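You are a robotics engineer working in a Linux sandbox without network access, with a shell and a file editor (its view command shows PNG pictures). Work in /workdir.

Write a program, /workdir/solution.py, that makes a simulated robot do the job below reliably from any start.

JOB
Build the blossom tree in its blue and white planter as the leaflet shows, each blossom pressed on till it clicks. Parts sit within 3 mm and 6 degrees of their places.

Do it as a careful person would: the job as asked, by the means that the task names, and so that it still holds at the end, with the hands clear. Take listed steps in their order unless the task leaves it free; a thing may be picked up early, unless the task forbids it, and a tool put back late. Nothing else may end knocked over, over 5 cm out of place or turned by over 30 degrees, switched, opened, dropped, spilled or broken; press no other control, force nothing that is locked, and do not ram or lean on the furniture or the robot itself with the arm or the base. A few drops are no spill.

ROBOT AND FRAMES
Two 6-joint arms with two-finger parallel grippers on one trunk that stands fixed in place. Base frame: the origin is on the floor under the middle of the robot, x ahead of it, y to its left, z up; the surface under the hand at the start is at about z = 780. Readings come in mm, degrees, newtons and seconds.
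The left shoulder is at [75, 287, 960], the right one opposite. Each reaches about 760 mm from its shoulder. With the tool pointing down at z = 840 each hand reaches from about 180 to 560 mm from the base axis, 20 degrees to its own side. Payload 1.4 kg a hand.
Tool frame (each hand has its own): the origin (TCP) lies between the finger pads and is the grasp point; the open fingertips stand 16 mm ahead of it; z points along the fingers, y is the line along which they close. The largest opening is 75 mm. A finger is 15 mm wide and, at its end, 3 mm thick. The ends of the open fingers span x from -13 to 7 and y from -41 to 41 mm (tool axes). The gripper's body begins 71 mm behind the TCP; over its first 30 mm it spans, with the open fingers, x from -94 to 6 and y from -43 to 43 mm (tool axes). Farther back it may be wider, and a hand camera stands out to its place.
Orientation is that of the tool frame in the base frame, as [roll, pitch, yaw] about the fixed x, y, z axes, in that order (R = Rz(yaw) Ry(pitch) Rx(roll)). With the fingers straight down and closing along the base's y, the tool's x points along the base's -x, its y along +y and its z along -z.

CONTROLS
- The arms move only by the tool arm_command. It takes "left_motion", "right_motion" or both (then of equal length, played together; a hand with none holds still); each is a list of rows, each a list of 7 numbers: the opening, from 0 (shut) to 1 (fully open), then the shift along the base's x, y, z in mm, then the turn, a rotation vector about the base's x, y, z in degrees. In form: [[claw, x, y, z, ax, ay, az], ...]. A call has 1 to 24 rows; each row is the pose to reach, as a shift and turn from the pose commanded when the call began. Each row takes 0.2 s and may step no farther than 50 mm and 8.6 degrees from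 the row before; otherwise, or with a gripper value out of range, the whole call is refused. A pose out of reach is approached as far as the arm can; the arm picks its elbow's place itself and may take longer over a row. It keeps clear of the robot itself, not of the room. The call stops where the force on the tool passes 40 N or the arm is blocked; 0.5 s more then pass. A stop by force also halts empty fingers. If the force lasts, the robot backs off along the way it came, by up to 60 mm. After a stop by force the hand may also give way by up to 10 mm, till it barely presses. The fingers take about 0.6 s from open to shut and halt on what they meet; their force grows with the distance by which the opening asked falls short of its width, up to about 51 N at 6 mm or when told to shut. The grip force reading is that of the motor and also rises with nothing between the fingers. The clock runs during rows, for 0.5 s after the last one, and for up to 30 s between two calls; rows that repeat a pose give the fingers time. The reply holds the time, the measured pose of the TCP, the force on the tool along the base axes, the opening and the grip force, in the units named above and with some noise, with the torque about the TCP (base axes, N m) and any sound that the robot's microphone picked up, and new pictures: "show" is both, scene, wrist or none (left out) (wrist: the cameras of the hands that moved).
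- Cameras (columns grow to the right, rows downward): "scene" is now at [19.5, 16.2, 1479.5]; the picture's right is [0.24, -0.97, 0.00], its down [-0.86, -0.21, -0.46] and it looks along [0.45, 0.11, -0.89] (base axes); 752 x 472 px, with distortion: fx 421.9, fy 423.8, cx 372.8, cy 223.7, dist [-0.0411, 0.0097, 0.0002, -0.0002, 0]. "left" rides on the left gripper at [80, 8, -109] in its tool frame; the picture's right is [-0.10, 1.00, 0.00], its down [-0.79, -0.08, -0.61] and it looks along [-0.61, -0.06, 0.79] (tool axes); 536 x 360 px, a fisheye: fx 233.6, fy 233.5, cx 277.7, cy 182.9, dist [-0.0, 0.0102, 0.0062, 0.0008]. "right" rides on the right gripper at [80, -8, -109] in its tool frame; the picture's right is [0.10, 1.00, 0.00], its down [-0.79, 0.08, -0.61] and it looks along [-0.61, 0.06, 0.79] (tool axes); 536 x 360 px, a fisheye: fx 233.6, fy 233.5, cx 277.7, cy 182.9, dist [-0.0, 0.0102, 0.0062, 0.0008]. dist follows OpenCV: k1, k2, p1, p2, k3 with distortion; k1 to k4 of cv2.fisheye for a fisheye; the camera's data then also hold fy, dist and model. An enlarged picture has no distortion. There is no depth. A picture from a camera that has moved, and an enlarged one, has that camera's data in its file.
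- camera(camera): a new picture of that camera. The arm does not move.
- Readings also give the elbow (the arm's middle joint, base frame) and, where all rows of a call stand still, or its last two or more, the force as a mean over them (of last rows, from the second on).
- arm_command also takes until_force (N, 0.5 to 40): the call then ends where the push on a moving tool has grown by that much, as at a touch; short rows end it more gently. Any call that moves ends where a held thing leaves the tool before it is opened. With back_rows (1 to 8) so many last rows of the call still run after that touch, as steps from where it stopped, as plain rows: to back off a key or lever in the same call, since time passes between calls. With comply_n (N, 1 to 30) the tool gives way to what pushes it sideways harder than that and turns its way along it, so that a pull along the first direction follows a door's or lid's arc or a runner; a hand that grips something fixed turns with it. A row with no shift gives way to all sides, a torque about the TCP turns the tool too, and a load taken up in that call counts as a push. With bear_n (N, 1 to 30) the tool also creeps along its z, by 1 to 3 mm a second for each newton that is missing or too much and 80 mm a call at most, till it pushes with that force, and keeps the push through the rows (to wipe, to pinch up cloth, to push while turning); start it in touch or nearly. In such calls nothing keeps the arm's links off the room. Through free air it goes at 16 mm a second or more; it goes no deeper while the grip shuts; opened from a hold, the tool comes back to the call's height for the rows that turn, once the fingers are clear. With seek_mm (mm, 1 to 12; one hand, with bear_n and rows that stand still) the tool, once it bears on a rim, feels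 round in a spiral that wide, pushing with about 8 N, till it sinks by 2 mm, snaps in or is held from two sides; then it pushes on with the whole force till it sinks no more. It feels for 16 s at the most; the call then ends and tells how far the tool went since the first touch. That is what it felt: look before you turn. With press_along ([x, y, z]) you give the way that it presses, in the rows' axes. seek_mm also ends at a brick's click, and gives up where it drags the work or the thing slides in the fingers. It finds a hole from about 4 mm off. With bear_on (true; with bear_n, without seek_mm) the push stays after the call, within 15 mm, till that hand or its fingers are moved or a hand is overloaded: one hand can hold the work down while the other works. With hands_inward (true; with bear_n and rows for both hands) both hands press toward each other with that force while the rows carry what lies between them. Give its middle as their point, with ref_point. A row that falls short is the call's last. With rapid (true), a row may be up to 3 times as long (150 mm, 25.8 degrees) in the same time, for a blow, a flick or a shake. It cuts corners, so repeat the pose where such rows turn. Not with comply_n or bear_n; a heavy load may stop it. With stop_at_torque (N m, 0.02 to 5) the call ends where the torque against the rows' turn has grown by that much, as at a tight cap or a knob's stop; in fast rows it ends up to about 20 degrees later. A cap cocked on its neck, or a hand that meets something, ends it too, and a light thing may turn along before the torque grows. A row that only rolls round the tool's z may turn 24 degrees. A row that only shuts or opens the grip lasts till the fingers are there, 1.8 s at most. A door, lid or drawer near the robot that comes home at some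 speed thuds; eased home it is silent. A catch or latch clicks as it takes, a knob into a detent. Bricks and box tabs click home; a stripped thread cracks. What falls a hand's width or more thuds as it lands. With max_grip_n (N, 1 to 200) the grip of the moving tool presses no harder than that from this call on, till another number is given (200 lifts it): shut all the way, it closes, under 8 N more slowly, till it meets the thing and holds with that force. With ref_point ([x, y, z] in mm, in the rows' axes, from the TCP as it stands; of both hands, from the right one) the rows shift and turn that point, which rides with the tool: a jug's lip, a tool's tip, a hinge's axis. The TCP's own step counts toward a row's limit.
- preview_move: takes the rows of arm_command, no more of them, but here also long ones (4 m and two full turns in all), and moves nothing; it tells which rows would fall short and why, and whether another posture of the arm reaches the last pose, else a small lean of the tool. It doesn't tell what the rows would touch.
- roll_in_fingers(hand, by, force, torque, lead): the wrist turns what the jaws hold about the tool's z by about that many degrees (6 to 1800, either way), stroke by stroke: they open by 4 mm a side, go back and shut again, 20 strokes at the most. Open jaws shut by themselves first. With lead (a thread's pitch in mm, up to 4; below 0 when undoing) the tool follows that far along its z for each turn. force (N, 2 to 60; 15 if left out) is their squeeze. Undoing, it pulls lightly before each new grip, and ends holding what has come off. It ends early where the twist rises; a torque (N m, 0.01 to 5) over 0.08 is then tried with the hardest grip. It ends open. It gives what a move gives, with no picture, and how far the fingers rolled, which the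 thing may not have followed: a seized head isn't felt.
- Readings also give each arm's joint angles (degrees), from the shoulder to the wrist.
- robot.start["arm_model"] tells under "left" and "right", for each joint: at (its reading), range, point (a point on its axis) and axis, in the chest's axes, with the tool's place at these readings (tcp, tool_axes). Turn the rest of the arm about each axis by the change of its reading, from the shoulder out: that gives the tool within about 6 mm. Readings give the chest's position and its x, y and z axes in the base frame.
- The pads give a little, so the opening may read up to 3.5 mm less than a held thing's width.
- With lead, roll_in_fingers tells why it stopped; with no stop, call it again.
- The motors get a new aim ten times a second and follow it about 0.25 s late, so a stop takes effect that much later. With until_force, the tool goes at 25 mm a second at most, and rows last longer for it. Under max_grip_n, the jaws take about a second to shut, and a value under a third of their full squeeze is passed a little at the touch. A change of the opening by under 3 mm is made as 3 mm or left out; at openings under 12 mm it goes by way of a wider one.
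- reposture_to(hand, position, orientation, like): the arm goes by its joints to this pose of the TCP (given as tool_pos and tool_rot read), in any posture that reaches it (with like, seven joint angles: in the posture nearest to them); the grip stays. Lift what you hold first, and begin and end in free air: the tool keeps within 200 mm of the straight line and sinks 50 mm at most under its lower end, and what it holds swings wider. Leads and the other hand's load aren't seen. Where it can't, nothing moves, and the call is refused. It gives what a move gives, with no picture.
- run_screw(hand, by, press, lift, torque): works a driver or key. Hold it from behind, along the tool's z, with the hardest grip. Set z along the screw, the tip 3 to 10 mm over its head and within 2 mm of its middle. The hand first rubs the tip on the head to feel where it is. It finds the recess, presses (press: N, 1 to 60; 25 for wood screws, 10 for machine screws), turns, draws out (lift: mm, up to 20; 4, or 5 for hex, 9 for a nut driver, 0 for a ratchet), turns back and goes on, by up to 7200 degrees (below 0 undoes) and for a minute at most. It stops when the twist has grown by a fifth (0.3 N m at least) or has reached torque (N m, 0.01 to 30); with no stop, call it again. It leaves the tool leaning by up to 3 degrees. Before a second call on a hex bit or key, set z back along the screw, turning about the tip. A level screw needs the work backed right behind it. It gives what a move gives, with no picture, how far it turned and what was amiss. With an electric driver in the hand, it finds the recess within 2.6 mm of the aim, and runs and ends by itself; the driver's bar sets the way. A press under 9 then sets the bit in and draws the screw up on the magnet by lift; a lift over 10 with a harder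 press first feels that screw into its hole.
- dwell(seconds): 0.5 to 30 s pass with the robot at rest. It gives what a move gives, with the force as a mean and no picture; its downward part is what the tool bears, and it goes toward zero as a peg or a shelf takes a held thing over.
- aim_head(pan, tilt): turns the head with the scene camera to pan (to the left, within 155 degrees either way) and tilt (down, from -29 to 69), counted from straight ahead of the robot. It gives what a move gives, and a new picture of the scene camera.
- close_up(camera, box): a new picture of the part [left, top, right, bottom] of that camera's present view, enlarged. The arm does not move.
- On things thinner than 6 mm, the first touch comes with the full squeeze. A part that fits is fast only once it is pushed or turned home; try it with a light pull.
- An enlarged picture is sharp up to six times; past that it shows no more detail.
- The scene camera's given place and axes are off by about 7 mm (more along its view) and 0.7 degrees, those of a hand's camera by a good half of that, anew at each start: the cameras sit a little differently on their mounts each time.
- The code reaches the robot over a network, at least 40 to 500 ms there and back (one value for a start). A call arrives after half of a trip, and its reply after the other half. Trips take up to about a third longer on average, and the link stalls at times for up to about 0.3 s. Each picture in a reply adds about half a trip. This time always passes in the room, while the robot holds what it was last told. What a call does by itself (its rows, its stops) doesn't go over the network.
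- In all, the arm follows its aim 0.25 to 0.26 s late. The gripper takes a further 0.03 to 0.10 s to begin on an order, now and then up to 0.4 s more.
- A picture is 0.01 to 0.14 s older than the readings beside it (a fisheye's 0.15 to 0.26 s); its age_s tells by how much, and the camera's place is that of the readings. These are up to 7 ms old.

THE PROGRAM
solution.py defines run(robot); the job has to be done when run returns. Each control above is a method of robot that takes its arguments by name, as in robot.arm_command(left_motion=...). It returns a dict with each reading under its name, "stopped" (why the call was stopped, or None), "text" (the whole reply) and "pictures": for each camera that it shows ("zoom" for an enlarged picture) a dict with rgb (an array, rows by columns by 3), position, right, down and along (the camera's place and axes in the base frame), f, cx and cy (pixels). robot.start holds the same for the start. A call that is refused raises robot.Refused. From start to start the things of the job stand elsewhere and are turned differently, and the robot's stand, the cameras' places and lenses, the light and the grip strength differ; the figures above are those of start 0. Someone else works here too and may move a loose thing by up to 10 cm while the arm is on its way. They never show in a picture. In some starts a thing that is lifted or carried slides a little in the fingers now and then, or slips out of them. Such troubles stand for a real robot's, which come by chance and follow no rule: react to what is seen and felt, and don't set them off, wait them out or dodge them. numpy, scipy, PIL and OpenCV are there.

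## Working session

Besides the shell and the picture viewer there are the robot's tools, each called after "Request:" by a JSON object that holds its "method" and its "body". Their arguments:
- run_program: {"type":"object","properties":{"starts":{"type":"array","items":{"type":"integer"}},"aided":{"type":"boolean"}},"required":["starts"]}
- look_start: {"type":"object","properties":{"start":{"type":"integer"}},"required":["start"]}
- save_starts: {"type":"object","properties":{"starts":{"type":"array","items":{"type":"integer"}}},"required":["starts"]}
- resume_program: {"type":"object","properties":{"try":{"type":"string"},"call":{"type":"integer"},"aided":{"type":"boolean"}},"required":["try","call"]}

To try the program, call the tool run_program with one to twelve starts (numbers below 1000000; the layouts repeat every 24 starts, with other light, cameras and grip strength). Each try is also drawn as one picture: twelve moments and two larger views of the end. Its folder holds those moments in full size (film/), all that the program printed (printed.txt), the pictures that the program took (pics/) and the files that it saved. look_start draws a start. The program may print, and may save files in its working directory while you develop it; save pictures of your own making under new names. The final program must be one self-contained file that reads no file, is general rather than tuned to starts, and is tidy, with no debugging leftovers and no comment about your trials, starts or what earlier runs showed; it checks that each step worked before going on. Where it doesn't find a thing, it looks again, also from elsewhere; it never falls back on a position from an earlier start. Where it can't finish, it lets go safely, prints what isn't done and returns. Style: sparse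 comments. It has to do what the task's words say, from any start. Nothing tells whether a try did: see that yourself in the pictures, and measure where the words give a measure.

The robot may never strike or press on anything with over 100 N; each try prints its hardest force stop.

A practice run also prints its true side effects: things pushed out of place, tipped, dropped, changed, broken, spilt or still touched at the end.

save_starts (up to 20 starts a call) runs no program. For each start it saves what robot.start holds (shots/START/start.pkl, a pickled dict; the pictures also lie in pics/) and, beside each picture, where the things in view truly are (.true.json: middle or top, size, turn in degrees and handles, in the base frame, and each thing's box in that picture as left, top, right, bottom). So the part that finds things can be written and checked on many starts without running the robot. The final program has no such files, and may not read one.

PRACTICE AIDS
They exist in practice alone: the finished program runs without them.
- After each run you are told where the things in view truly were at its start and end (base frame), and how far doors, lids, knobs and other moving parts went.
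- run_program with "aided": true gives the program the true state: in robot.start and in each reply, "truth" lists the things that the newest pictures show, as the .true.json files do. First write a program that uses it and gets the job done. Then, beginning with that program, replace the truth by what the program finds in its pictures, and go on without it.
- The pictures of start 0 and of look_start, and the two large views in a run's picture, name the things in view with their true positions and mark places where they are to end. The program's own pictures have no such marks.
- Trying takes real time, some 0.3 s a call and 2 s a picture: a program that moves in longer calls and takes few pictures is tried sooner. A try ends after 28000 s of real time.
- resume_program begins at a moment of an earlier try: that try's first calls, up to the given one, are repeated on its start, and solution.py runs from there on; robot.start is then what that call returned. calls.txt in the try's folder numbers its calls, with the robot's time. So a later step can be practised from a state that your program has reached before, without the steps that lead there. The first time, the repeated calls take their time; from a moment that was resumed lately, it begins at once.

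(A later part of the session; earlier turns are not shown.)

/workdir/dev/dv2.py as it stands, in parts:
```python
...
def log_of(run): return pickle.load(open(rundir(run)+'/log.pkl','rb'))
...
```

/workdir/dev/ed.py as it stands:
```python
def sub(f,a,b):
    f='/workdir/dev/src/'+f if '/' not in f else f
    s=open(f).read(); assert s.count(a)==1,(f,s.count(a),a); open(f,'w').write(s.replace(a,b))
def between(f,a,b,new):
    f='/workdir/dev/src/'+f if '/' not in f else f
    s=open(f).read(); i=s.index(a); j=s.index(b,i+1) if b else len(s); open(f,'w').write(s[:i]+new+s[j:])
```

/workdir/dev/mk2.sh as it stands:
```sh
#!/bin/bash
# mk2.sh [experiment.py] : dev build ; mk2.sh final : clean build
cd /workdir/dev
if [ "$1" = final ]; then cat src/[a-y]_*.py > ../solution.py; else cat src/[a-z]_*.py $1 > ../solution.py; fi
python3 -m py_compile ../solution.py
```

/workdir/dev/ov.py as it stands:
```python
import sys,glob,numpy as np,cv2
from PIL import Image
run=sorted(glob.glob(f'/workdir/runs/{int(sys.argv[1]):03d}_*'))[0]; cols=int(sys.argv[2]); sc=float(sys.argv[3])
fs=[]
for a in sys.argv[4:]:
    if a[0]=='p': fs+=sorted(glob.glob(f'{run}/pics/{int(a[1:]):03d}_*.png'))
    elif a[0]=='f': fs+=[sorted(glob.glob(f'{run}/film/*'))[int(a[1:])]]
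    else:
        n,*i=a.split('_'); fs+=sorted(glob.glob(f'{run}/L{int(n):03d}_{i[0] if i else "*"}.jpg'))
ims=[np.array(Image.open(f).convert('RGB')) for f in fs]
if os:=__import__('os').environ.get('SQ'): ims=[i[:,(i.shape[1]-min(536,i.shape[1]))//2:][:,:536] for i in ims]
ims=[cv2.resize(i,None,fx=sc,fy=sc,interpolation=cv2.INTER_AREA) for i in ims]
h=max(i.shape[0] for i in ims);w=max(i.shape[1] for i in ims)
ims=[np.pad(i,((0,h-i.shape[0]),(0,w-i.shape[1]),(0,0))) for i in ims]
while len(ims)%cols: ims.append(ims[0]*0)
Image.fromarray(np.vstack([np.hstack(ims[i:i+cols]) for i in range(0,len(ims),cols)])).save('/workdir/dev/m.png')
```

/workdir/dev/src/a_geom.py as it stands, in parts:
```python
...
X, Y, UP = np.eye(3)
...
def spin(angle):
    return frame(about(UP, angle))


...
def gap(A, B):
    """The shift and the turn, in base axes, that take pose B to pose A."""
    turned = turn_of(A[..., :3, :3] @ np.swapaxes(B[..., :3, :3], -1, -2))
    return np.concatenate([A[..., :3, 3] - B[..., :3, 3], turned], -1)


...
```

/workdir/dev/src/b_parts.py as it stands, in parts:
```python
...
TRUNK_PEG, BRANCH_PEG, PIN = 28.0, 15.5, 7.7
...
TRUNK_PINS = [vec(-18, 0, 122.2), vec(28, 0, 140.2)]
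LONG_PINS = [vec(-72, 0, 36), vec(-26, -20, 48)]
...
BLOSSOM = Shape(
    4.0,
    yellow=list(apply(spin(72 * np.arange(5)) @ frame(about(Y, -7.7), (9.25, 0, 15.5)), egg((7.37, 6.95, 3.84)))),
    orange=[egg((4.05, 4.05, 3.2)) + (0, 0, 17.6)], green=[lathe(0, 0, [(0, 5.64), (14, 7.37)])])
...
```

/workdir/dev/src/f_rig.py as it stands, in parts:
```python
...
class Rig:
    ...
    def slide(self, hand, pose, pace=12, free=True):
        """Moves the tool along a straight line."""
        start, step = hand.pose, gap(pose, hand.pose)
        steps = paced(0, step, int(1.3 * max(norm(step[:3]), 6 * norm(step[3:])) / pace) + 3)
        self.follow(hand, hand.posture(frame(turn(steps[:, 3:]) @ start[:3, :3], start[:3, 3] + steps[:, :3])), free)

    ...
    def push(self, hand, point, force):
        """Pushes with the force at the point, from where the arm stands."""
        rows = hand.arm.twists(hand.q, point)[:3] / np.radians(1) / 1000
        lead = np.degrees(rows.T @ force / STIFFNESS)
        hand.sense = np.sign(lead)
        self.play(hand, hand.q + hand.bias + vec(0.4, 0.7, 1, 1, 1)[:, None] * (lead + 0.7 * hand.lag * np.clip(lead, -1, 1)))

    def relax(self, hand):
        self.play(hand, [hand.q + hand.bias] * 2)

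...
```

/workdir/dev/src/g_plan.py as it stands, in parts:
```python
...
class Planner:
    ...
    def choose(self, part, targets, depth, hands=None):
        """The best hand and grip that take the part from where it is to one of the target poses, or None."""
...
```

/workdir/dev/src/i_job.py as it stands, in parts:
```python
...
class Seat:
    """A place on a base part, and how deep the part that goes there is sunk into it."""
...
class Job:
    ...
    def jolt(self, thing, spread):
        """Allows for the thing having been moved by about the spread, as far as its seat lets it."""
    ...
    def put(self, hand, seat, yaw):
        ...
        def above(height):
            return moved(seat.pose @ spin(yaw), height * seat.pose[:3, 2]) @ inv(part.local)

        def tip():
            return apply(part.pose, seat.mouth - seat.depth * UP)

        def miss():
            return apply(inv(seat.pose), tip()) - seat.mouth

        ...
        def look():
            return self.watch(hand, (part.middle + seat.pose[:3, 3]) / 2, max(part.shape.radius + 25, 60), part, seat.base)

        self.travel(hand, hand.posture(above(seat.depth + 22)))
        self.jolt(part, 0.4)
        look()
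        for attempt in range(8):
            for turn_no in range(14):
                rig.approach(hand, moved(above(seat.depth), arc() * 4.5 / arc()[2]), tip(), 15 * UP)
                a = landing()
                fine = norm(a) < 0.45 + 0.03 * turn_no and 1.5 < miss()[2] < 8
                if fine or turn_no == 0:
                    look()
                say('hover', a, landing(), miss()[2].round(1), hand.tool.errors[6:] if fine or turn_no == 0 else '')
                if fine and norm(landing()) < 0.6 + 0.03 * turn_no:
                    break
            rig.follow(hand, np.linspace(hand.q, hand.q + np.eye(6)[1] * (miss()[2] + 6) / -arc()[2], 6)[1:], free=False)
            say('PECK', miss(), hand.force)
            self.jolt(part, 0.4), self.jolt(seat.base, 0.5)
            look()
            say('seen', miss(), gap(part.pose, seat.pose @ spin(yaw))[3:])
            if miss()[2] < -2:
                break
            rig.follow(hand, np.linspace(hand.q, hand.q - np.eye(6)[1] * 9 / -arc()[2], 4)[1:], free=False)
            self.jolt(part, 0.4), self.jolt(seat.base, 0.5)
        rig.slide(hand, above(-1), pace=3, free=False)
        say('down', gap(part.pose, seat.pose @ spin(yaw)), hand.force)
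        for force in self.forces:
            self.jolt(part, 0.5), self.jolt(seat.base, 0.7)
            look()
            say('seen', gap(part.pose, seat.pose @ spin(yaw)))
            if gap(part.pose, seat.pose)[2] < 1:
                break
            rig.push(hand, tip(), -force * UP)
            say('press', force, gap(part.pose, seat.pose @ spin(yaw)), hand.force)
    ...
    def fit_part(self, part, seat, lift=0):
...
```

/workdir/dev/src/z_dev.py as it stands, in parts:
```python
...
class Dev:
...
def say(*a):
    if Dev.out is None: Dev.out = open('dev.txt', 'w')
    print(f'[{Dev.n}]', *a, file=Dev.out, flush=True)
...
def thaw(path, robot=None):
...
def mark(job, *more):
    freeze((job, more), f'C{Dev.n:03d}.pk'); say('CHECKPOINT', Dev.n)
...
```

```bash
cd /workdir/dev; cut -c1-200 ../runs/024_*/dev.txt | grep -v '\] look' 
```

```text
[2] anchored [ 0.    0.01 -0.03  0.06 -0.1   0.  ] 5.2
[5] anchored [ 0.05 -0.01 -0.02 -0.01 -0.07 -0.01] 11.7
[10] PLAN moss plate right 0.46794530237470133 26 [17.17  5.3  28.2 ] [-0.25  0.43 -0.87]
[17] grasp err [ 0.74  0.18 -0.4 ]
[18] width 27.2 26
[21] lifted [ 1.   1.6 -0.9] 27.2
[23] CHECKPOINT 23
[29] hover [ 2.06 -0.99] [3.1  0.19] 4.3 [ 0.04  0.05 -0.28  0.17 -0.04  0.17]
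[32] hover [-0.01  0.46] [-0.59 -0.2 ] 3.3 [ 0.1   0.05 -0.24  0.19 -0.02  0.16]
[33] PECK [-0.04 -1.12 -4.8 ] [-3.1 -3.  -0.4]
[35] seen [-0.07 -0.63 -4.49] [-0.73  0.54  0.18]
[36] down [ 0.67  1.52  0.75 -0.03 -0.03  0.07] [ 0.6 -0.9  0.6]
[38] seen [ 1.1   0.93  0.36 -0.12  0.16  0.25]
[42] left [-0.91  0.78  0.28] [-0.36  0.08  0.4 ]
[42] CHECKPOINT 42
[42] PLAN tree trunk left 1.444271588004519 10.0 [ 20.01  -4.16 123.56] [ 0.31  0.54 -0.78]
[50] grasp err [0.28 0.64 0.08]
[51] width 9.8 10.0
[54] lifted [-0.2 -0.3 -2.5] 9.8
[56] CHECKPOINT 56
[63] hover [ 0.39 -1.38] [-1.79 -1.42] 3.2 [ 0.06 -0.17  0.23  0.22  0.45 -0.18]
[64] hover [-0.33 -0.41] [-0.33 -0.41] 4.1 
[65] hover [-0.18 -0.59] [-0.18 -0.59] 3.8 
[68] hover [-0.33  0.07] [-0.85 -0.72] 3.5 [ 0.06 -0.24  0.21  0.29  0.43 -0.15]
[69] hover [ 0.48 -0.47] [ 0.48 -0.47] 5.4 
[72] hover [0.02 0.14] [-0.03  0.09] 3.7 [ 0.05 -0.21  0.23  0.25  0.41 -0.17]
[73] PECK [-0.57 -1.33 -4.94] [-1.3  1.5 -2. ]
[75] seen [-0.45 -1.21 -4.88] [ 0.49  0.97 -0.04]
[76] down [ 0.54 -0.81  2.22 -0.01 -0.03 -0.03] [ 2.9 -2.1  2.8]
[78] seen [-0.25  0.17  1.59  0.17  0.12  0.11]
[79] press 3 [-2.37 -0.83 -0.31  0.14  0.47 -0.03] [-1.7  1.   3. ]
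[82] seen [-0.22  0.11  1.65  0.27  0.08  0.15]
[83] press 6 [-2.88 -1.09 -0.45  0.21  0.54 -0.06] [0.6 1.7 7. ]
[86] seen [-0.25  0.04  1.57  0.23  0.14  0.01]
[87] press 10 [-3.46 -0.12 -2.3   0.23  0.82 -0.16] [-1.   1.1  9.4]
[92] left [ 0.09 -0.47  1.69] [-0.23  0.11  0.13]
[92] CHECKPOINT 92
[92] PLAN lucky envelope left 2.6228437245518115 28 [ 0.   -8.52 52.52] [ 0.    0.82 -0.57]
[98] grasp err [-0.31  0.08  0.05]
[99] width 27.2 28
[101] lifted [ 1.  -0.5 -0.8] 27.2
[102] CHECKPOINT 102
[106] hover [ 0.7  -0.06] [-0.32  3.3 ] 0.7 [-0.27  0.23 -0.07 -0.24  0.23 -0.09]
[108] hover [-0.14  0.14] [0.52 0.71] 3.2 [-0.25  0.27 -0.1  -0.27  0.21 -0.06]
[110] hover [-0.44 -0.1 ] [0.11 2.77] 4.4 [-0.25  0.27 -0.09 -0.28  0.21 -0.07]
[111] hover [-0.46 -1.18] [-0.46 -1.18] 3.3 
[113] hover [0.27 0.11] [-0.38  0.86] 6.5 [-0.28  0.2  -0.08 -0.15  0.19 -0.05]
[115] hover [0.12 0.28] [0.65 0.32] 6.1 [-0.26  0.19 -0.08 -0.14  0.17 -0.01]
[116] PECK [1.05 0.2  0.01] [-1.8  1.1  0.6]
[117] seen [ 0.83  0.09 -0.22] [ 0.36  0.81 -0.52]
[120] hover [0.6  0.79] [0.8  0.48] 4.1 [-0.24  0.19 -0.07 -0.16  0.17 -0.01]
[121] hover [0.4  0.68] [0.4  0.68] 5.3 
[122] hover [ 0.69 -0.64] [ 0.69 -0.64] 4.1 
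[123] hover [-0.22 -0.72] [-0.22 -0.72] 3.3 
[124] hover [0.4  0.41] [0.4  0.41] 5.0 
[126] hover [-0.23 -0.04] [-0.47  0.6 ] 5.6 [-0.26  0.21 -0.04 -0.23  0.15  0.01]
[127] hover [-0.16  0.88] [-0.16  0.88] 4.9 
[128] hover [-0.55 -0.68] [-0.55 -0.68] 3.5 
[130] hover [-0.16 -0.52] [ 0.19 -0.14] 2.8 [-0.24  0.23 -0.04 -0.28  0.18  0.01]
[131] PECK [-0.26 -0.06 -0.8 ] [-1.6  0.9 -0.2]
[132] seen [ 0.4  -0.61 -0.67] [ 0.28  1.22 -0.06]
[135] hover [-1.31 -0.52] [-1.79 -0.56] 2.5 [-0.23  0.24 -0.01 -0.26  0.22  0.  ]
[136] hover [-0.35  0.4 ] [-0.35  0.4 ] 6.6 
[138] hover [0.38 0.02] [ 0.63 -0.11] 5.1 [-0.23  0.19 -0.02 -0.2   0.15 -0.01]
[139] PECK [ 1.45 -0.53 -0.8 ] [-1.4  1.8  0.7]
[140] seen [ 0.87 -0.37 -0.6 ] [0.26 1.49 0.41]
[143] hover [ 0.45 -0.79] [ 0.45 -0.7 ] 3.8 [-0.25  0.18 -0.   -0.17  0.14 -0.  ]
[145] hover [ 0.08 -0.13] [ 0.25 -0.25] 4.5 [-0.23  0.14 -0.   -0.14  0.13  0.01]
[146] PECK [ 0.06 -0.18 -0.76] [-2.6  2.2  1.1]
[147] seen [ 0.53 -0.14 -0.68] [0.51 1.28 0.19]
[150] hover [-0.68  1.02] [-0.07  0.69] 4.3 [-0.2   0.15 -0.01 -0.13  0.08  0.01]
[151] hover [ 1.53 -0.73] [ 1.53 -0.73] 4.8 
[152] hover [-1.22 -0.88] [-1.22 -0.88] 4.0 
[153] hover [-0.82 -0.59] [-0.82 -0.59] 2.6 
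[154] hover [ 0.69 -0.05] [ 0.69 -0.05] 6.6 
[156] hover [0.44 0.11] [-0.19  0.92] 4.0 [-0.25  0.16 -0.01 -0.14  0.1   0.01]
[158] hover [0.08 0.11] [-0.32  0.55] 4.9 [-0.28  0.17 -0.01 -0.15  0.11  0.  ]
[159] PECK [-0.29  0.67 -0.92] [-1.6  2.1  0.5]
[160] seen [-0.17  0.87 -0.88] [0.59 0.67 0.02]
[163] hover [-0.16 -0.18] [-0.09 -0.13] 4.4 [-0.27  0.17  0.01 -0.16  0.1   0.01]
[164] PECK [ 0.39 -0.2  -1.19] [-1.4  1.4  0.7]
[165] seen [ 0.24 -0.09 -0.92] [0.26 0.44 0.26]
[168] hover [-0.13 -0.52] [0.23 0.04] 2.4 [-0.27  0.15  0.01 -0.16  0.09  0.01]
[169] hover [0.89 0.14] [0.89 0.14] 5.3 
[170] hover [-0.55  0.29] [-0.55  0.29] 3.3 
[171] hover [-0.43 -0.83] [-0.43 -0.83] 4.6 
[172] hover [0.84 0.32] [0.84 0.32] 4.9 
[174] hover [-0.1   0.11] [-0.33  0.41] 3.6 [-0.28  0.15  0.01 -0.15  0.09  0.  ]
[175] PECK [ 0.02  0.84 -1.17] [-0.4  1.1  0.9]
[176] seen [ 0.23  0.75 -0.99] [0.3  0.43 0.39]
[179] hover [-0.97  0.37] [-0.8   0.31] 4.2 [-0.26  0.13  0.02 -0.14  0.08 -0.01]
[181] hover [-0.08 -0.4 ] [-0.28 -0.11] 4.4 [-0.28  0.13  0.02 -0.13  0.09  0.  ]
[182] PECK [-0.42  0.21 -0.76] [-0.3  1.3  1. ]
[183] seen [-0.15  0.11 -0.95] [ 0.35  0.51 -0.2 ]
[185] down [ 4.13 -0.5   5.62 -0.19 -1.05  0.54] [-0.9  0.9  1.5]
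[186] seen [ 4.61 -1.64  5.45 -0.22 -0.68  0.62]
[187] press 3 [ 3.51 -1.67  4.03 -0.15 -0.43  0.46] [-0.6 -1.5  4.3]
[189] seen [ 4.5  -1.69  5.46 -0.18 -0.36  0.41]
[190] press 6 [ 2.02 -3.3   2.74 -0.25  0.13 -0.01] [0.5 0.2 7.6]
[192] seen [ 4.52 -1.87  5.35 -0.21 -0.19  0.31]
[193] press 10 [ 0.69 -2.95  0.44 -0.16  0.68 -0.19] [ 0.5 -0.1 10.2]
[197] left [1.2  3.57 5.01] [0.07 0.18 0.32]
[197] CHECKPOINT 197
[197] PLAN long branch left 1.2155113548911498 8.78 [-43.96   0.24  27.46] [-0.05  0.51 -0.86]
[205] grasp err [1.74 0.77 0.22]
[206] grasp err [-1.4  -1.39 -1.34]
[207] grasp err [-0.17 -0.59 -1.08]
[208] width 7.6 8.78
[210] lifted [ 0.  -1.4 -1.1] 7.6
[211] CHECKPOINT 211
[217] hover [ 0.21 -1.12] [-0.51 -0.89] 3.8 [-0.26 -0.58  0.36  0.11 -0.21 -0.38]
[220] hover [-0.04 -0.09] [0.01 0.26] 5.1 [-0.25 -0.61  0.38  0.12 -0.22 -0.35]
[221] PECK [ 0.43 -0.43 -5.5 ] [-0.5 -0.1 -0.2]
[223] seen [ 0.23 -0.69 -4.54] [0.34 0.63 0.87]
[224] down [ 0.77 -0.57  1.28 -0.16  0.07  0.14] [-1.   0.6  0.4]
[226] seen [-0.41 -0.12  1.06 -0.12 -0.08  1.  ]
[227] press 3 [-1.47  1.27 -1.18  0.15  0.27  1.04] [-1.1  1.1  2.3]
[230] seen [-0.39 -0.15  0.93  0.15 -0.25  0.77]
[234] left [-0.19 -0.33  1.17] [ 0.54 -2.35  0.06]
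[234] CHECKPOINT 234
[234] PLAN short branch left 1.6628579014439584 8.92 [25.94  0.98 27.  ] [ 0.25  0.5  -0.83]
[240] grasp err [-0.36  1.91 -0.21]
[241] grasp err [ 0.56  1.8  -0.01]
[242] grasp err [-0.02  0.08 -0.86]
[243] width 8.0 8.92
[245] lifted [-0.8  0.   0.5] 8.0
[246] CHECKPOINT 246
[253] hover [0.79 0.2 ] [-3.95 -3.76] -0.9 [ 0.31 -0.26  0.35  0.35  0.41 -0.2 ]
```

```bash
cd /workdir/dev; grep '\] look' ../runs/024_*/dev.txt | awk -F'[][]' '($2>=92 && $2<=110) || ($2>=183 && $2<=197) || $2>=234' | sed 's/blossom:[^ ]* *//g' | cut -c1-190
```

```text
[92] look28 0.5s planter:0.98(0.1,0.1) moss plate:0.91(0.1,0.1) tree trunk:0.92(0.6,0.2) finger:0.80 finger:0.92 lucky envelope:1.00(0.1,0.0)
[95] look29 0.3s tree trunk:0.89(0.1,0.0) lucky envelope:1.00(1.3,0.2) short branch:0.97(1.9,0.2) finger:0.00 finger:0.63
[97] look30 0.1s lucky envelope:0.98(0.2,0.0) short branch:1.00(0.3,0.0) finger:0.41 finger:0.60
[100] look31 0.1s lucky envelope:0.97(1.2,1.3) short branch:0.99(0.1,0.0)
[102] look32 0.0s lucky envelope:0.99(1.1,2.5)
[104] look33 0.1s planter:0.61(0.9,0.3) moss plate:0.80(0.1,0.2) tree trunk:0.86(0.5,0.1) lucky envelope:0.99(0.3,0.3)
[104] look34 0.1s planter:0.97(0.3,0.8) moss plate:0.82(0.1,0.2) tree trunk:0.87(0.5,0.1) lucky envelope:0.99(1.0,1.6)
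[106] look35 0.2s planter:0.92(0.6,0.3) moss plate:0.78(0.2,0.1) tree trunk:0.56(0.6,0.0) lucky envelope:0.98(0.9,1.4)
[108] look36 0.1s planter:0.94(0.1,0.0) moss plate:0.74(0.1,0.1) tree trunk:0.72(0.3,0.1) lucky envelope:0.93(0.2,0.2)
[110] look37 0.1s planter:0.93(0.1,0.0) moss plate:0.79(0.1,0.1) tree trunk:0.73(0.2,0.1) lucky envelope:0.61(0.3,0.3)
[110] look38 0.2s planter:0.94(0.4,0.1) moss plate:0.75(0.1,0.1) tree trunk:0.74(0.2,0.1) lucky envelope:0.99(3.0,4.3)
[183] look64 0.1s planter:0.92(0.4,0.0) moss plate:0.91(0.1,0.0) tree trunk:0.86(0.1,0.1) lucky envelope:1.00(0.4,0.4)
[186] look65 0.1s planter:0.82(0.7,0.2) moss plate:0.80(0.1,0.2) tree trunk:0.86(0.2,0.0) lucky envelope:1.00(0.3,0.4)
[186] look66 0.1s planter:0.81(0.8,0.2) moss plate:0.80(0.1,0.2) tree trunk:0.86(0.2,0.0) lucky envelope:1.00(0.6,1.0)
[186] look67 0.1s planter:0.81(0.9,0.2) moss plate:0.82(0.1,0.2) tree trunk:0.86(0.2,0.1) lucky envelope:1.00(1.0,1.7)
[189] look68 0.1s planter:0.82(0.5,0.1) moss plate:0.74(0.1,0.1) tree trunk:0.86(0.2,0.0) lucky envelope:1.00(0.2,0.3)
[189] look69 0.2s planter:0.83(0.3,0.2) moss plate:0.75(0.2,0.2) tree trunk:0.87(0.1,0.1) lucky envelope:1.00(0.5,0.7)
[189] look70 0.1s planter:0.83(0.3,0.3) moss plate:0.73(0.2,0.2) tree trunk:0.88(0.1,0.1) lucky envelope:1.00(0.7,1.1)
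[192] look71 0.2s planter:0.82(0.8,0.0) moss plate:0.82(0.1,0.2) tree trunk:0.86(0.1,0.1) lucky envelope:0.98(0.3,0.2)
[192] look72 0.1s planter:0.82(1.2,0.1) moss plate:0.82(0.1,0.2) tree trunk:0.86(0.1,0.1) lucky envelope:0.97(0.5,0.6)
[192] look73 0.1s planter:0.83(1.5,0.2) moss plate:0.79(0.1,0.2) tree trunk:0.86(0.1,0.1) lucky envelope:1.00(0.9,1.4)
[197] look74 0.2s planter:0.75(0.4,0.2) moss plate:0.76(0.3,0.4) tree trunk:0.83(0.2,0.8) lucky envelope:0.67(1.2,0.5) finger:0.82 finger:0.55
[197] look75 0.2s planter:0.75(0.5,0.2) moss plate:0.79(0.3,0.4) tree trunk:0.83(0.2,0.8) lucky envelope:0.66(1.2,0.5) finger:0.82 finger:0.55
[197] look76 0.2s planter:0.74(0.5,0.2) moss plate:0.77(0.3,0.4) tree trunk:0.83(0.2,0.8) lucky envelope:0.67(1.2,0.6) finger:0.82 finger:0.55
[234] look88 0.6s planter:0.98(0.4,0.2) moss plate:0.92(0.1,0.0) tree trunk:0.94(0.3,0.5) long branch:0.95(0.5,2.7) finger:0.66 finger:0.80 lucky envelope:1.00(0.2,0.3)
[237] look89 0.1s short branch:0.96(0.2,0.0) finger:0.62 finger:0.97
[239] look90 0.1s short branch:0.98(0.1,0.0) finger:0.56 finger:0.92
[244] look91 0.0s short branch:0.94(0.7,1.6)
[246] look92 0.1s short branch:0.95(1.8,3.6)
[250] look93 0.3s planter:0.96(0.9,0.1) moss plate:0.89(0.2,0.3) tree trunk:0.94(0.6,0.1) lucky envelope:1.00(1.9,2.2) short branch:1.00(0.4,0.4)
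[253] look94 0.5s planter:0.98(0.1,0.1) moss plate:0.92(0.1,0.1) tree trunk:0.70(0.1,0.1) lucky envelope:0.98(0.1,0.1) short branch:0.60(0.2,0.2)
[253] look95 0.3s planter:0.99(0.1,0.1) moss plate:0.91(0.2,0.1) tree trunk:0.93(0.8,3.1) lucky envelope:0.98(0.1,0.1) short branch:0.87(1.0,0.9)
```

```bash
cd /workdir/dev; SQ=1 python3 ov.py 24 4 0.75 30 32 34 37 38 64 67 76 93 95; python3 - <<'EOF'
from dv2 import *
L=log_of(24)
for n in (102,106,110,116,131,159,183,186,192,197,250,253):
    for r in L[n-1:n+1]:
        if r.get('truth'):
            print(r['n'],[(t['name'][:5],t['centre'],t['tilt']) for t in r['truth'] if t['name'] in('lucky envelope','tree trunk','short branch')]); break
EOF
```

```text
102 [('tree ', [527.0, 17.0, 894.0], 0), ('lucky', [475.0, 221.0, 900.0], 0), ('short', [373.0, 284.0, 831.0], 3)]
106 [('tree ', [527.0, 17.0, 894.0], 0), ('lucky', [496.0, -37.0, 862.0], 0), ('short', [373.0, 284.0, 831.0], 3)]
110 [('tree ', [527.0, 17.0, 894.0], 0), ('lucky', [493.0, -37.0, 866.0], 1), ('short', [373.0, 284.0, 831.0], 3)]
116 [('tree ', [527.0, 17.0, 894.0], 0), ('lucky', [492.0, -38.0, 862.0], 7), ('short', [373.0, 284.0, 831.0], 3)]
131 [('tree ', [527.0, 17.0, 894.0], 0), ('lucky', [492.0, -37.0, 862.0], 5), ('short', [373.0, 284.0, 831.0], 3)]
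159 [('tree ', [527.0, 17.0, 894.0], 0), ('lucky', [492.0, -36.0, 862.0], 2), ('short', [373.0, 284.0, 831.0], 3)]
183 [('tree ', [527.0, 17.0, 894.0], 0), ('lucky', [490.0, -36.0, 862.0], 1), ('short', [373.0, 284.0, 831.0], 3)]
186 [('tree ', [526.0, 17.0, 894.0], 0), ('lucky', [493.0, -37.0, 853.0], 0), ('short', [373.0, 284.0, 831.0], 3)]
192 [('tree ', [526.0, 17.0, 894.0], 0), ('lucky', [493.0, -37.0, 853.0], 0), ('short', [373.0, 284.0, 831.0], 3)]
197 [('tree ', [526.0, 17.0, 894.0], 0), ('lucky', [493.0, -38.0, 846.0], 0), ('short', [373.0, 284.0, 831.0], 3)]
250 [('tree ', [526.0, 17.0, 894.0], 0), ('lucky', [493.0, -38.0, 846.0], 0), ('short', [495.0, -60.0, 971.0], 2)]
253 [('tree ', [527.0, 14.0, 894.0], 2), ('lucky', [493.0, -38.0, 846.0], 0), ('short', [501.0, -58.0, 944.0], 2)]
```

View /workdir/dev/m.png

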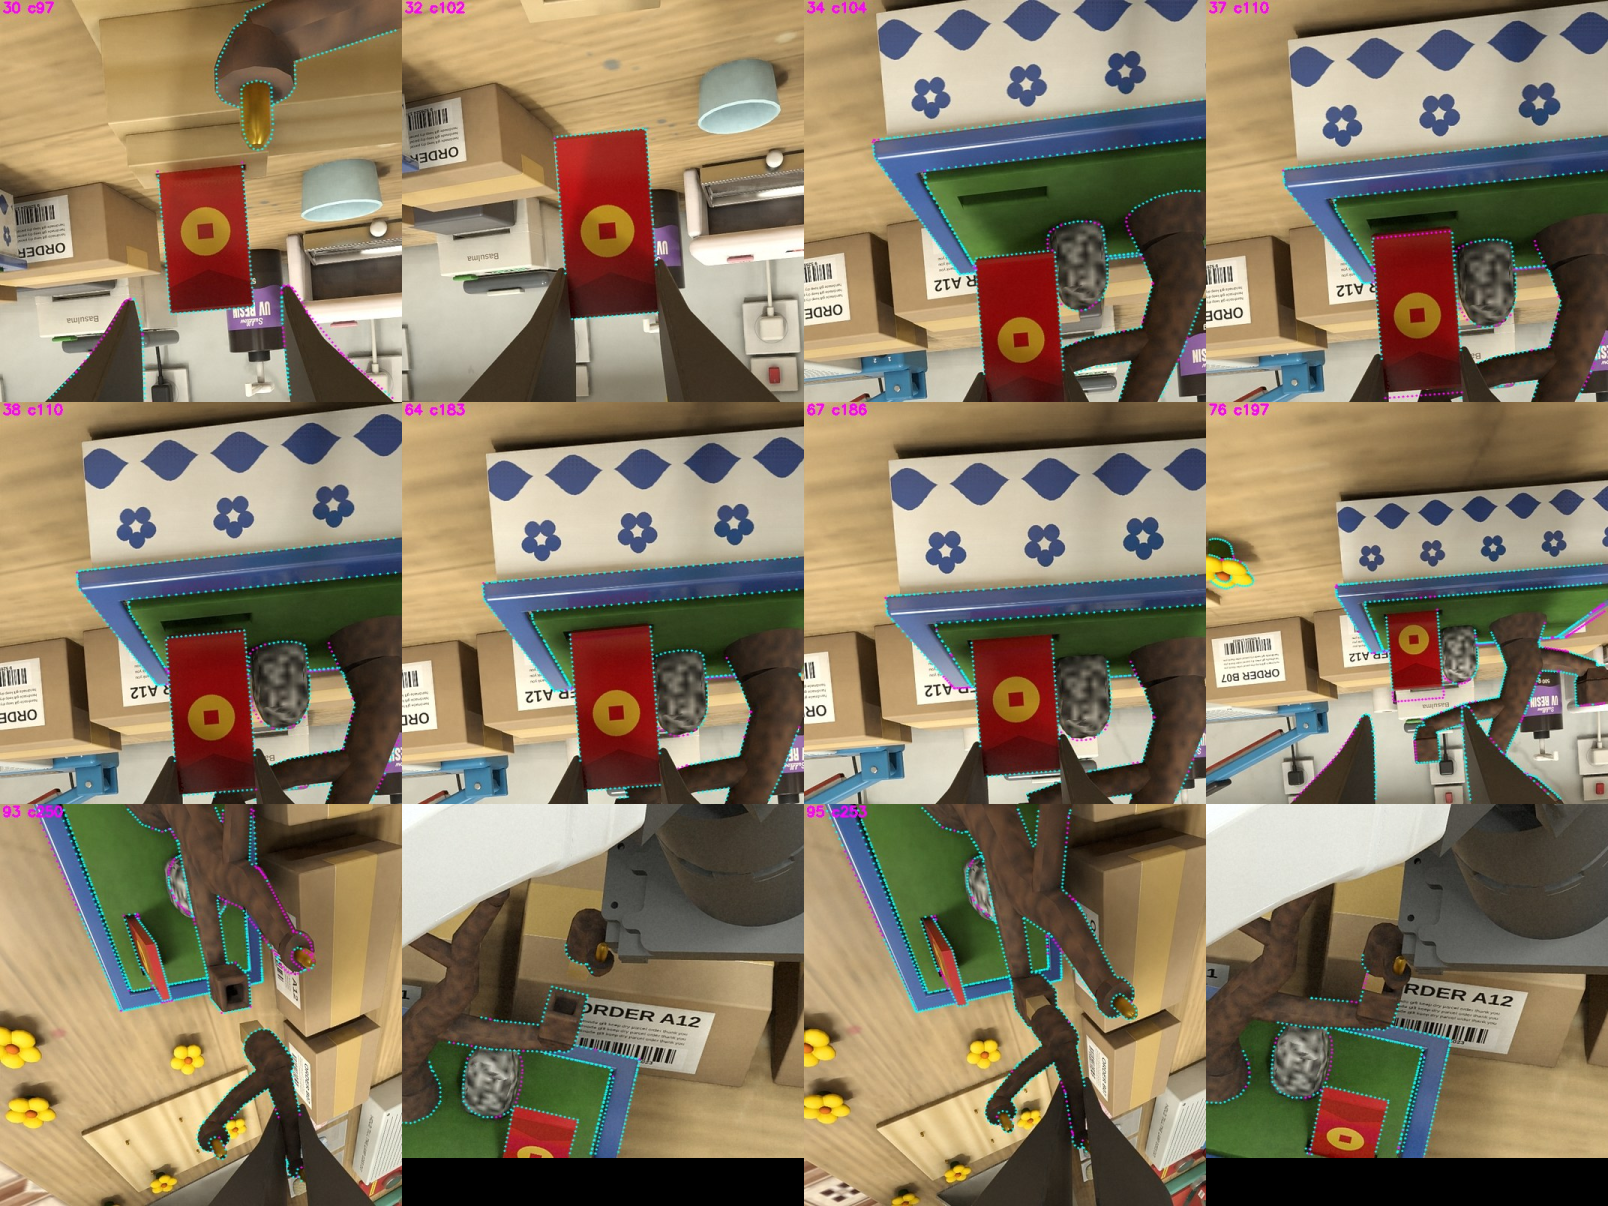

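```bash
cd /workdir/dev
python3 - <<'EOF'
from ed import *
sub('i_job.py','''        rig.slide(hand, above(-1), pace=3, free=False)
''','''        if part.shape is BLOSSOM:
            for force in (3, 6, 9, 12, 16, 20, 25, 30):
                rig.heard = ''
                rig.push(hand, tip(), -force * UP)
                say('press', force, miss(), hand.force)
                self.jolt(part, 1), self.jolt(seat.base, 1), self.jolt(self.T['tree trunk'][0], 1)
                look()
                say('seen', miss(), gap(part.pose, seat.pose @ spin(yaw))[3:], [(t['name'][:5], t['centre'], t['tilt']) for t in Dev.truth if t['name'] in ('planter', 'tree trunk', 'long branch')])
                if 'click' in rig.heard or max(t['tilt'] for t in Dev.truth if t['name'] == 'planter') > 5:
                    break
            rig.relax(hand)
            self.forces = []
        else:
            rig.slide(hand, above(-1), pace=3, free=False)
''')
sub('i_job.py','''            if miss()[2] < -2:
''','''            if miss()[2] < -2 or part.shape is BLOSSOM:
''')
sub('i_job.py','''0.45 + 0.03 * turn_no and''','''(1 if part.shape is BLOSSOM else 0.45) + 0.03 * turn_no and''')
sub('i_job.py','''0.6 + 0.03 * turn_no:''','''(1.2 if part.shape is BLOSSOM else 0.6) + 0.03 * turn_no:''')
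EOF
cat > x5.py <<'EOF'
def main(robot):
    Dev.robot = robot; Dev.n = 234
    job, (T,) = thaw('/workdir/runs/024_start1/C234.pk', robot); job.T = T; rig = job.rig
    P, M, K, E, LB, SB = [T[n][0] for n in ('planter', 'moss plate', 'tree trunk', 'lucky envelope', 'long branch', 'short branch')]; B = list(T['blossom'])
    for base, at in ((K, TRUNK_PINS[1]), (LB, LONG_PINS[1]), (LB, LONG_PINS[0])):
        seat = Seat(base, at, PIN, PIN); tg = seat.pose @ spin(np.arange(0, 360, 12))
        c, i = min((p.cost, i) for i, b in enumerate(B) if (p := job.planner.choose(b, tg, 8)))
        job.fit_part(B.pop(i), seat, 5); mark(job, T)
EOF
./mk2.sh x5.py
```

```text
(no output)
```

Request:
{"method": "resume_program", "body": {"try": "024_start1", "call": 234, "aided": true}}

```text
start 1: the program ran to its end; ended at 806 s after 166 calls; force stops 0; side effects: none; picture: runs/025_start1/film.png
truly, at the start (base frame, mm): planter middle [525.0, 1.0, 806.0], turned -96.0 degrees; moss plate middle [379.0, 59.0, 801.0], turned -73.0 degrees; tree trunk middle [499.0, 330.0, 878.0], turned -102.0 degrees; lucky envelope middle [477.0, 221.0, 846.0], turned -102.0 degrees; long branch middle [404.0, 406.0, 837.0], turned -102.0 degrees; short branch middle [373.0, 284.0, 831.0], turned -102.0 degrees; blossom middle [386.0, -87.0, 790.0], turned 91.0 degrees; blossom middle [406.0, -296.0, 798.0], turned 59.0 degrees; blossom middle [332.0, -315.0, 790.0], turned -179.0 degrees; blossom middle [495.0, -147.0, 790.0], turned 35.0 degrees; blossom middle [361.0, -141.0, 790.0], turned 99.0 degrees; blossom middle [513.0, -257.0, 798.0], turned 177.0 degrees; branch rack middle [443.0, 330.0, 804.0], turned -102.0 degrees; blossom board middle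 [461.0, -251.0, 786.0], turned -90.0 degrees; parcel middle [645.0, 60.0, 805.0], turned -90.0 degrees; parcel middle [645.0, -80.0, 810.0], turned -90.0 degrees
truly, at the end (base frame, mm): planter middle [537.0, 8.0, 806.0], turned -85.0 degrees; moss plate middle [536.0, 9.0, 847.0], turned -85.0 degrees; tree trunk middle [518.0, 32.0, 907.0], turned -86.0 degrees; lucky envelope middle [511.0, -37.0, 846.0], turned -85.0 degrees; long branch middle [402.0, 139.0, 783.0], turned -50.0 degrees; short branch middle [370.0, 294.0, 831.0], turned -102.0 degrees; blossom middle [438.0, 182.0, 791.0], turned 169.0 degrees; blossom middle [406.0, -296.0, 798.0], turned 59.0 degrees; blossom middle [332.0, -315.0, 790.0], turned -179.0 degrees; blossom middle [501.0, 22.0, 998.0], turned 58.0 degrees; blossom middle [376.0, 110.0, 793.0], turned -149.0 degrees; blossom middle [513.0, -257.0, 798.0], turned 177.0 degrees; branch rack middle [440.0, 340.0, 804.0], turned -102.0 degrees; parcel middle [645.0, 60.0, 805.0], turned -90.0 degrees; charm mould middle [660.0, 265.0, 793.0], turned 90.0 degrees; charm mould middle [660.0, 340.0, 793.0], turned 90.0 degrees
```

```bash
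cd /workdir/dev; cut -c1-230 ../runs/025_*/dev.txt | grep -v '\] look' 
```

```text
[234] PLAN blossom right 1.2719630605394645 31 [-5.92  1.92 20.91] [ 0.55 -0.18 -0.82]
[241] grasp err [-1.13  1.2  -0.16]
[242] grasp err [ 0.18 -0.01 -0.23]
[243] width 31.0 31
[245] lifted [ 1.3  0.3 -0.1] 31.0
[246] CHECKPOINT 246
[253] hover [-1.35  0.18] [-1.16  0.67] 6.0 [ 0.35 -0.21  0.08  0.08  0.26  0.29]
[254] hover [ 0.66 -0.62] [ 0.66 -0.62] 1.0 
[255] hover [ 1.04 -0.48] [ 1.04 -0.48] 3.0 
[258] hover [0.7  0.23] [ 0.07 -0.2 ] 3.8 [ 0.42 -0.19  0.05  0.08  0.28  0.32]
[259] PECK [-0.18 -0.19 -4.19] [-5.2 -3.  -1.9]
[261] seen [-0.3   0.31 -3.7 ] [-0.52  0.93  0.71]
[262] press 3 [ 0.29 -0.69 -8.3 ] [-2.3 -2.1  1.2]
[264] seen [-0.21  0.06 -6.75] [-1.09  1.45  0.98] [('plant', [525.0, 1.0, 806.0], 0), ('tree ', [526.0, 17.0, 894.0], 0), ('long ', [531.0, 108.0, 910.0], 3)]
[265] press 6 [-0.3  -0.69 -8.89] [ 0.5 -1.1  7.4]
[267] seen [-0.19  0.72 -7.96] [-0.88  1.26  1.32] [('plant', [525.0, 1.0, 806.0], 0), ('tree ', [526.0, 16.0, 894.0], 0), ('long ', [531.0, 108.0, 910.0], 2)]
[268] press 9 [-1.74  0.11 -9.05] [-0.6  0.  12.4]
[270] seen [-0.18  0.68 -7.97] [-0.68  0.75  1.08] [('plant', [525.0, 1.0, 806.0], 0), ('tree ', [526.0, 17.0, 894.0], 0), ('long ', [531.0, 108.0, 910.0], 3)]
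[271] press 12 [-0.1  -0.88 -9.21] [ 0.8 -0.8 15.6]
[273] seen [-0.21  0.63 -7.99] [-0.57  0.83  1.34] [('plant', [525.0, 1.0, 806.0], 0), ('tree ', [526.0, 17.0, 894.0], 0), ('long ', [531.0, 108.0, 910.0], 2)]
[274] press 16 [ 1.02  0.78 -9.98] [-1.9 -2.4 15.8]
[276] seen [-0.2   0.73 -7.96] [-0.53  0.78  0.94] [('plant', [525.0, 1.0, 806.0], 0), ('tree ', [526.0, 16.0, 894.0], 0), ('long ', [531.0, 108.0, 910.0], 2)]
[277] press 20 [  0.65  -0.5  -11.67] [-2.6 -2.1 20.9]
[279] seen [-0.21  0.69 -8.01] [-0.61  0.84  1.19] [('plant', [525.0, 1.0, 806.0], 0), ('tree ', [526.0, 16.0, 894.0], 1), ('long ', [531.0, 107.0, 910.0], 2)]
[280] press 25 [ -0.05  -0.78 -15.49] [-2.9 -2.8 24.3]
[282] seen [-0.34  0.69 -8.06] [-0.54  0.9   1.22] [('plant', [525.0, 1.0, 806.0], 0), ('tree ', [526.0, 16.0, 894.0], 1), ('long ', [531.0, 107.0, 911.0], 2)]
[283] press 30 [ -0.38  -0.04 -11.37] [ 1.  -0.3 33.4]
[285] seen [-0.2   0.49 -7.88] [-0.41  0.94  0.41] [('plant', [525.0, 1.0, 806.0], 0), ('tree ', [526.0, 15.0, 894.0], 1), ('long ', [530.0, 106.0, 911.0], 2)]
[286] down [ 6.34 -1.91 15.01  0.57 -1.32 -0.21] [-4.5 -4.   0. ]
[290] left [-0.27  5.22 13.02] [  1.22  -0.83 144.01]
[290] CHECKPOINT 290
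[290] PLAN blossom left 0.15071060973374698 31 [ 4.94  1.6  21.91] [-0.4  -0.13 -0.91]
[297] grasp err [-1.62  0.84 -0.37]
[298] grasp err [0.24 0.18 0.63]
[299] width 31.0 31
[301] lifted [ 2.3 -2.  -0.2] 31.0
[302] CHECKPOINT 302
[309] hover [ 0.75 -1.77] [ 2.36 -2.66] 5.3 [ 0.28 -0.47  0.11  0.32  0.31  0.08]
[312] hover [0.4  0.33] [-0.26  0.5 ] 4.5 [ 0.22 -0.41  0.08  0.32  0.36  0.06]
[313] PECK [-0.94  0.25 -6.03] [ 0.7 -1.6  0. ]
[315] seen [-0.48  0.08 -5.35] [0.46 0.9  0.11]
[316] press 3 [-2.04 -3.07 -9.85] [0.7 0.2 3.9]
[318] seen [ 0.26 -0.44 -6.17] [ 2.36  2.82 -1.22] [('plant', [525.0, 1.0, 806.0], 0), ('tree ', [527.0, 20.0, 895.0], 2), ('long ', [528.0, 112.0, 907.0], 5)]
[319] press 6 [-2.07 -5.09 -9.99] [-0.2  0.8  5.8]
[321] seen [-0.48 -0.37 -6.91] [ 5.75  6.27 -2.58] [('plant', [525.0, 1.0, 806.0], 0), ('tree ', [526.0, 21.0, 895.0], 3), ('long ', [526.0, 114.0, 904.0], 9)]
[322] press 9 [-3.25 -2.94 -9.54] [ 0.   0.5 11.5]
[324] seen [-0.49 -0.16 -6.76] [ 8.66  7.65 -2.09] [('plant', [525.0, 1.0, 806.0], 0), ('tree ', [525.0, 22.0, 895.0], 4), ('long ', [524.0, 116.0, 902.0], 11)]
[325] press 12 [-2.13 -2.07 -8.37] [-0.9  0.6 12.8]
[327] seen [-0.42 -0.56 -6.24] [ 9.53  7.36 -2.05] [('plant', [525.0, 1.0, 806.0], 0), ('tree ', [525.0, 23.0, 895.0], 4), ('long ', [524.0, 117.0, 901.0], 13)]
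[328] press 16 [-4.09 -7.09 -9.66] [-1.6  1.7 17.5]
[330] seen [-1.06 -1.1  -5.56] [11.45  6.2  -1.85] [('plant', [525.0, 1.0, 806.0], 0), ('tree ', [524.0, 24.0, 896.0], 6), ('long ', [521.0, 119.0, 898.0], 18)]
[331] press 20 [-4.37 -9.19 -9.26] [-1.1  2.2 20.9]
[333] seen [-0.76 -1.23 -5.31] [12.86  5.44 -1.6 ] [('plant', [525.0, 1.0, 806.0], 0), ('tree ', [522.0, 25.0, 896.0], 7), ('long ', [519.0, 120.0, 896.0], 21)]
[334] press 25 [ -4.91  -9.91 -10.46] [-0.7  1.9 24.6]
[336] seen [-0.59 -1.68 -4.62] [13.87  3.09 -1.76] [('plant', [525.0, 1.0, 806.0], 0), ('tree ', [521.0, 26.0, 896.0], 8), ('long ', [517.0, 122.0, 894.0], 25)]
[337] press 30 [-49.64 -65.86 -22.78] [-1.3  5.8 18.7]
[339] seen [-49.64 -65.86 -22.78] [21.7  18.49 -1.52] [('plant', [531.0, 19.0, 830.0], 20), ('tree ', [504.0, 67.0, 906.0], 28), ('long ', [483.0, 155.0, 875.0], 43)]
[340] down [-54.1   48.54 -42.79  21.99  18.77  -1.  ] [ 1.8 -0.5  5.7]
[344] left [-51.62 -68.09 -12.12] [ -33.35   -6.52 -105.87]
[344] CHECKPOINT 344
[344] PLAN blossom left 0.14675705303197242 31 [ 2.71  3.73 22.33] [-0.2  -0.28 -0.94]
[352] grasp err [1.13 1.06 1.31]
[353] grasp err [-0.92 -0.04  0.24]
[354] width 31.0 31
[357] lifted [ 0.2 -0.1 -0.9] 31.0
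[359] CHECKPOINT 359
[365] hover [-2.26 -1.53] [-2.29  6.16] -0.9 [-0.14  0.07 -0.01 -0.27  0.24 -0.08]
[366] hover [ 1.03 -0.46] [ 1.03 -0.46] 5.5 
[369] hover [-0.48 -0.57] [-0.63 -0.63] 1.8 [-0.14  0.08  0.   -0.26  0.06 -0.04]
[370] PECK [-1.05 -1.55 -3.86] [-2.3  0.2 -2. ]
[372] seen [-0.67 -0.05 -3.02] [-1.01  2.   -0.87]
[373] press 3 [-2.37 -4.   -7.26] [-0.5 -0.4  1.3]
[375] seen [-0.8   0.19 -5.15] [-0.29  4.55 -2.01] [('plant', [537.0, 8.0, 806.0], 0), ('tree ', [527.0, 34.0, 905.0], 9), ('long ', [507.0, 127.0, 908.0], 16)]
[376] press 6 [ -7.49  -7.57 -15.05] [ 1.9 -0.2  2.6]
[378] seen [ -7.99  -6.85 -14.05] [ 1.28  6.44 -1.78] [('plant', [537.0, 8.0, 806.0], 0), ('tree ', [524.0, 38.0, 905.0], 13), ('long ', [503.0, 130.0, 901.0], 22)]
[379] press 9 [-14.86 -11.25 -23.7 ] [ 0.4 -0.4  5.9]
[381] seen [-14.76 -10.54 -22.62] [ 2.49  7.53 -1.48] [('plant', [537.0, 8.0, 806.0], 0), ('tree ', [522.0, 42.0, 905.0], 16), ('long ', [501.0, 134.0, 894.0], 28)]
[382] press 12 [-19.18 -13.47 -28.62] [0.2 2.1 9.4]
[384] seen [-19.04 -12.04 -27.79] [ 0.31  9.2  -1.22] [('plant', [537.0, 8.0, 806.0], 0), ('tree ', [521.0, 45.0, 905.0], 18), ('long ', [500.0, 137.0, 890.0], 30)]
[385] press 16 [-26.3  -14.05 -38.92] [ 1.1  2.6 11.3]
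[387] seen [-25.44 -12.92 -38.2 ] [-5.09 12.27 -1.44] [('plant', [537.0, 8.0, 806.0], 0), ('tree ', [520.0, 49.0, 906.0], 21), ('long ', [499.0, 141.0, 884.0], 35)]
[388] press 20 [-40.02 -18.4  -60.27] [ 2.   2.6 11.5]
[390] seen [-40.02 -18.4  -60.27] [-3.66 14.5  -0.24] [('plant', [537.0, 8.0, 806.0], 0), ('tree ', [518.0, 50.0, 906.0], 22), ('long ', [497.0, 143.0, 874.0], 52)]
[391] press 25 [-49.9  -61.32 -85.69] [-0.7 -1.9 15. ]
[393] seen [-48.43 -59.59 -84.74] [-10.11  23.4    3.06] [('plant', [537.0, 8.0, 806.0], 0), ('tree ', [518.0, 32.0, 907.0], 13), ('long ', [402.0, 139.0, 783.0], 62)]
[394] press 30 [ -53.98  -87.25 -128.68] [ 2.1 -3.2 15. ]
[395] seen [ -53.98  -87.25 -128.68] [-10.29  28.6    3.22] [('plant', [537.0, 8.0, 806.0], 0), ('tree ', [518.0, 32.0, 907.0], 13), ('long ', [402.0, 139.0, 783.0], 62)]
[396] down [ -69.     14.36 -139.69  -10.49   28.55    2.95] [-2.6  1.3  1.6]
[400] left [ -51.22  -86.24 -118.53] [-15.42 -27.12 -83.42]
[400] CHECKPOINT 400
```

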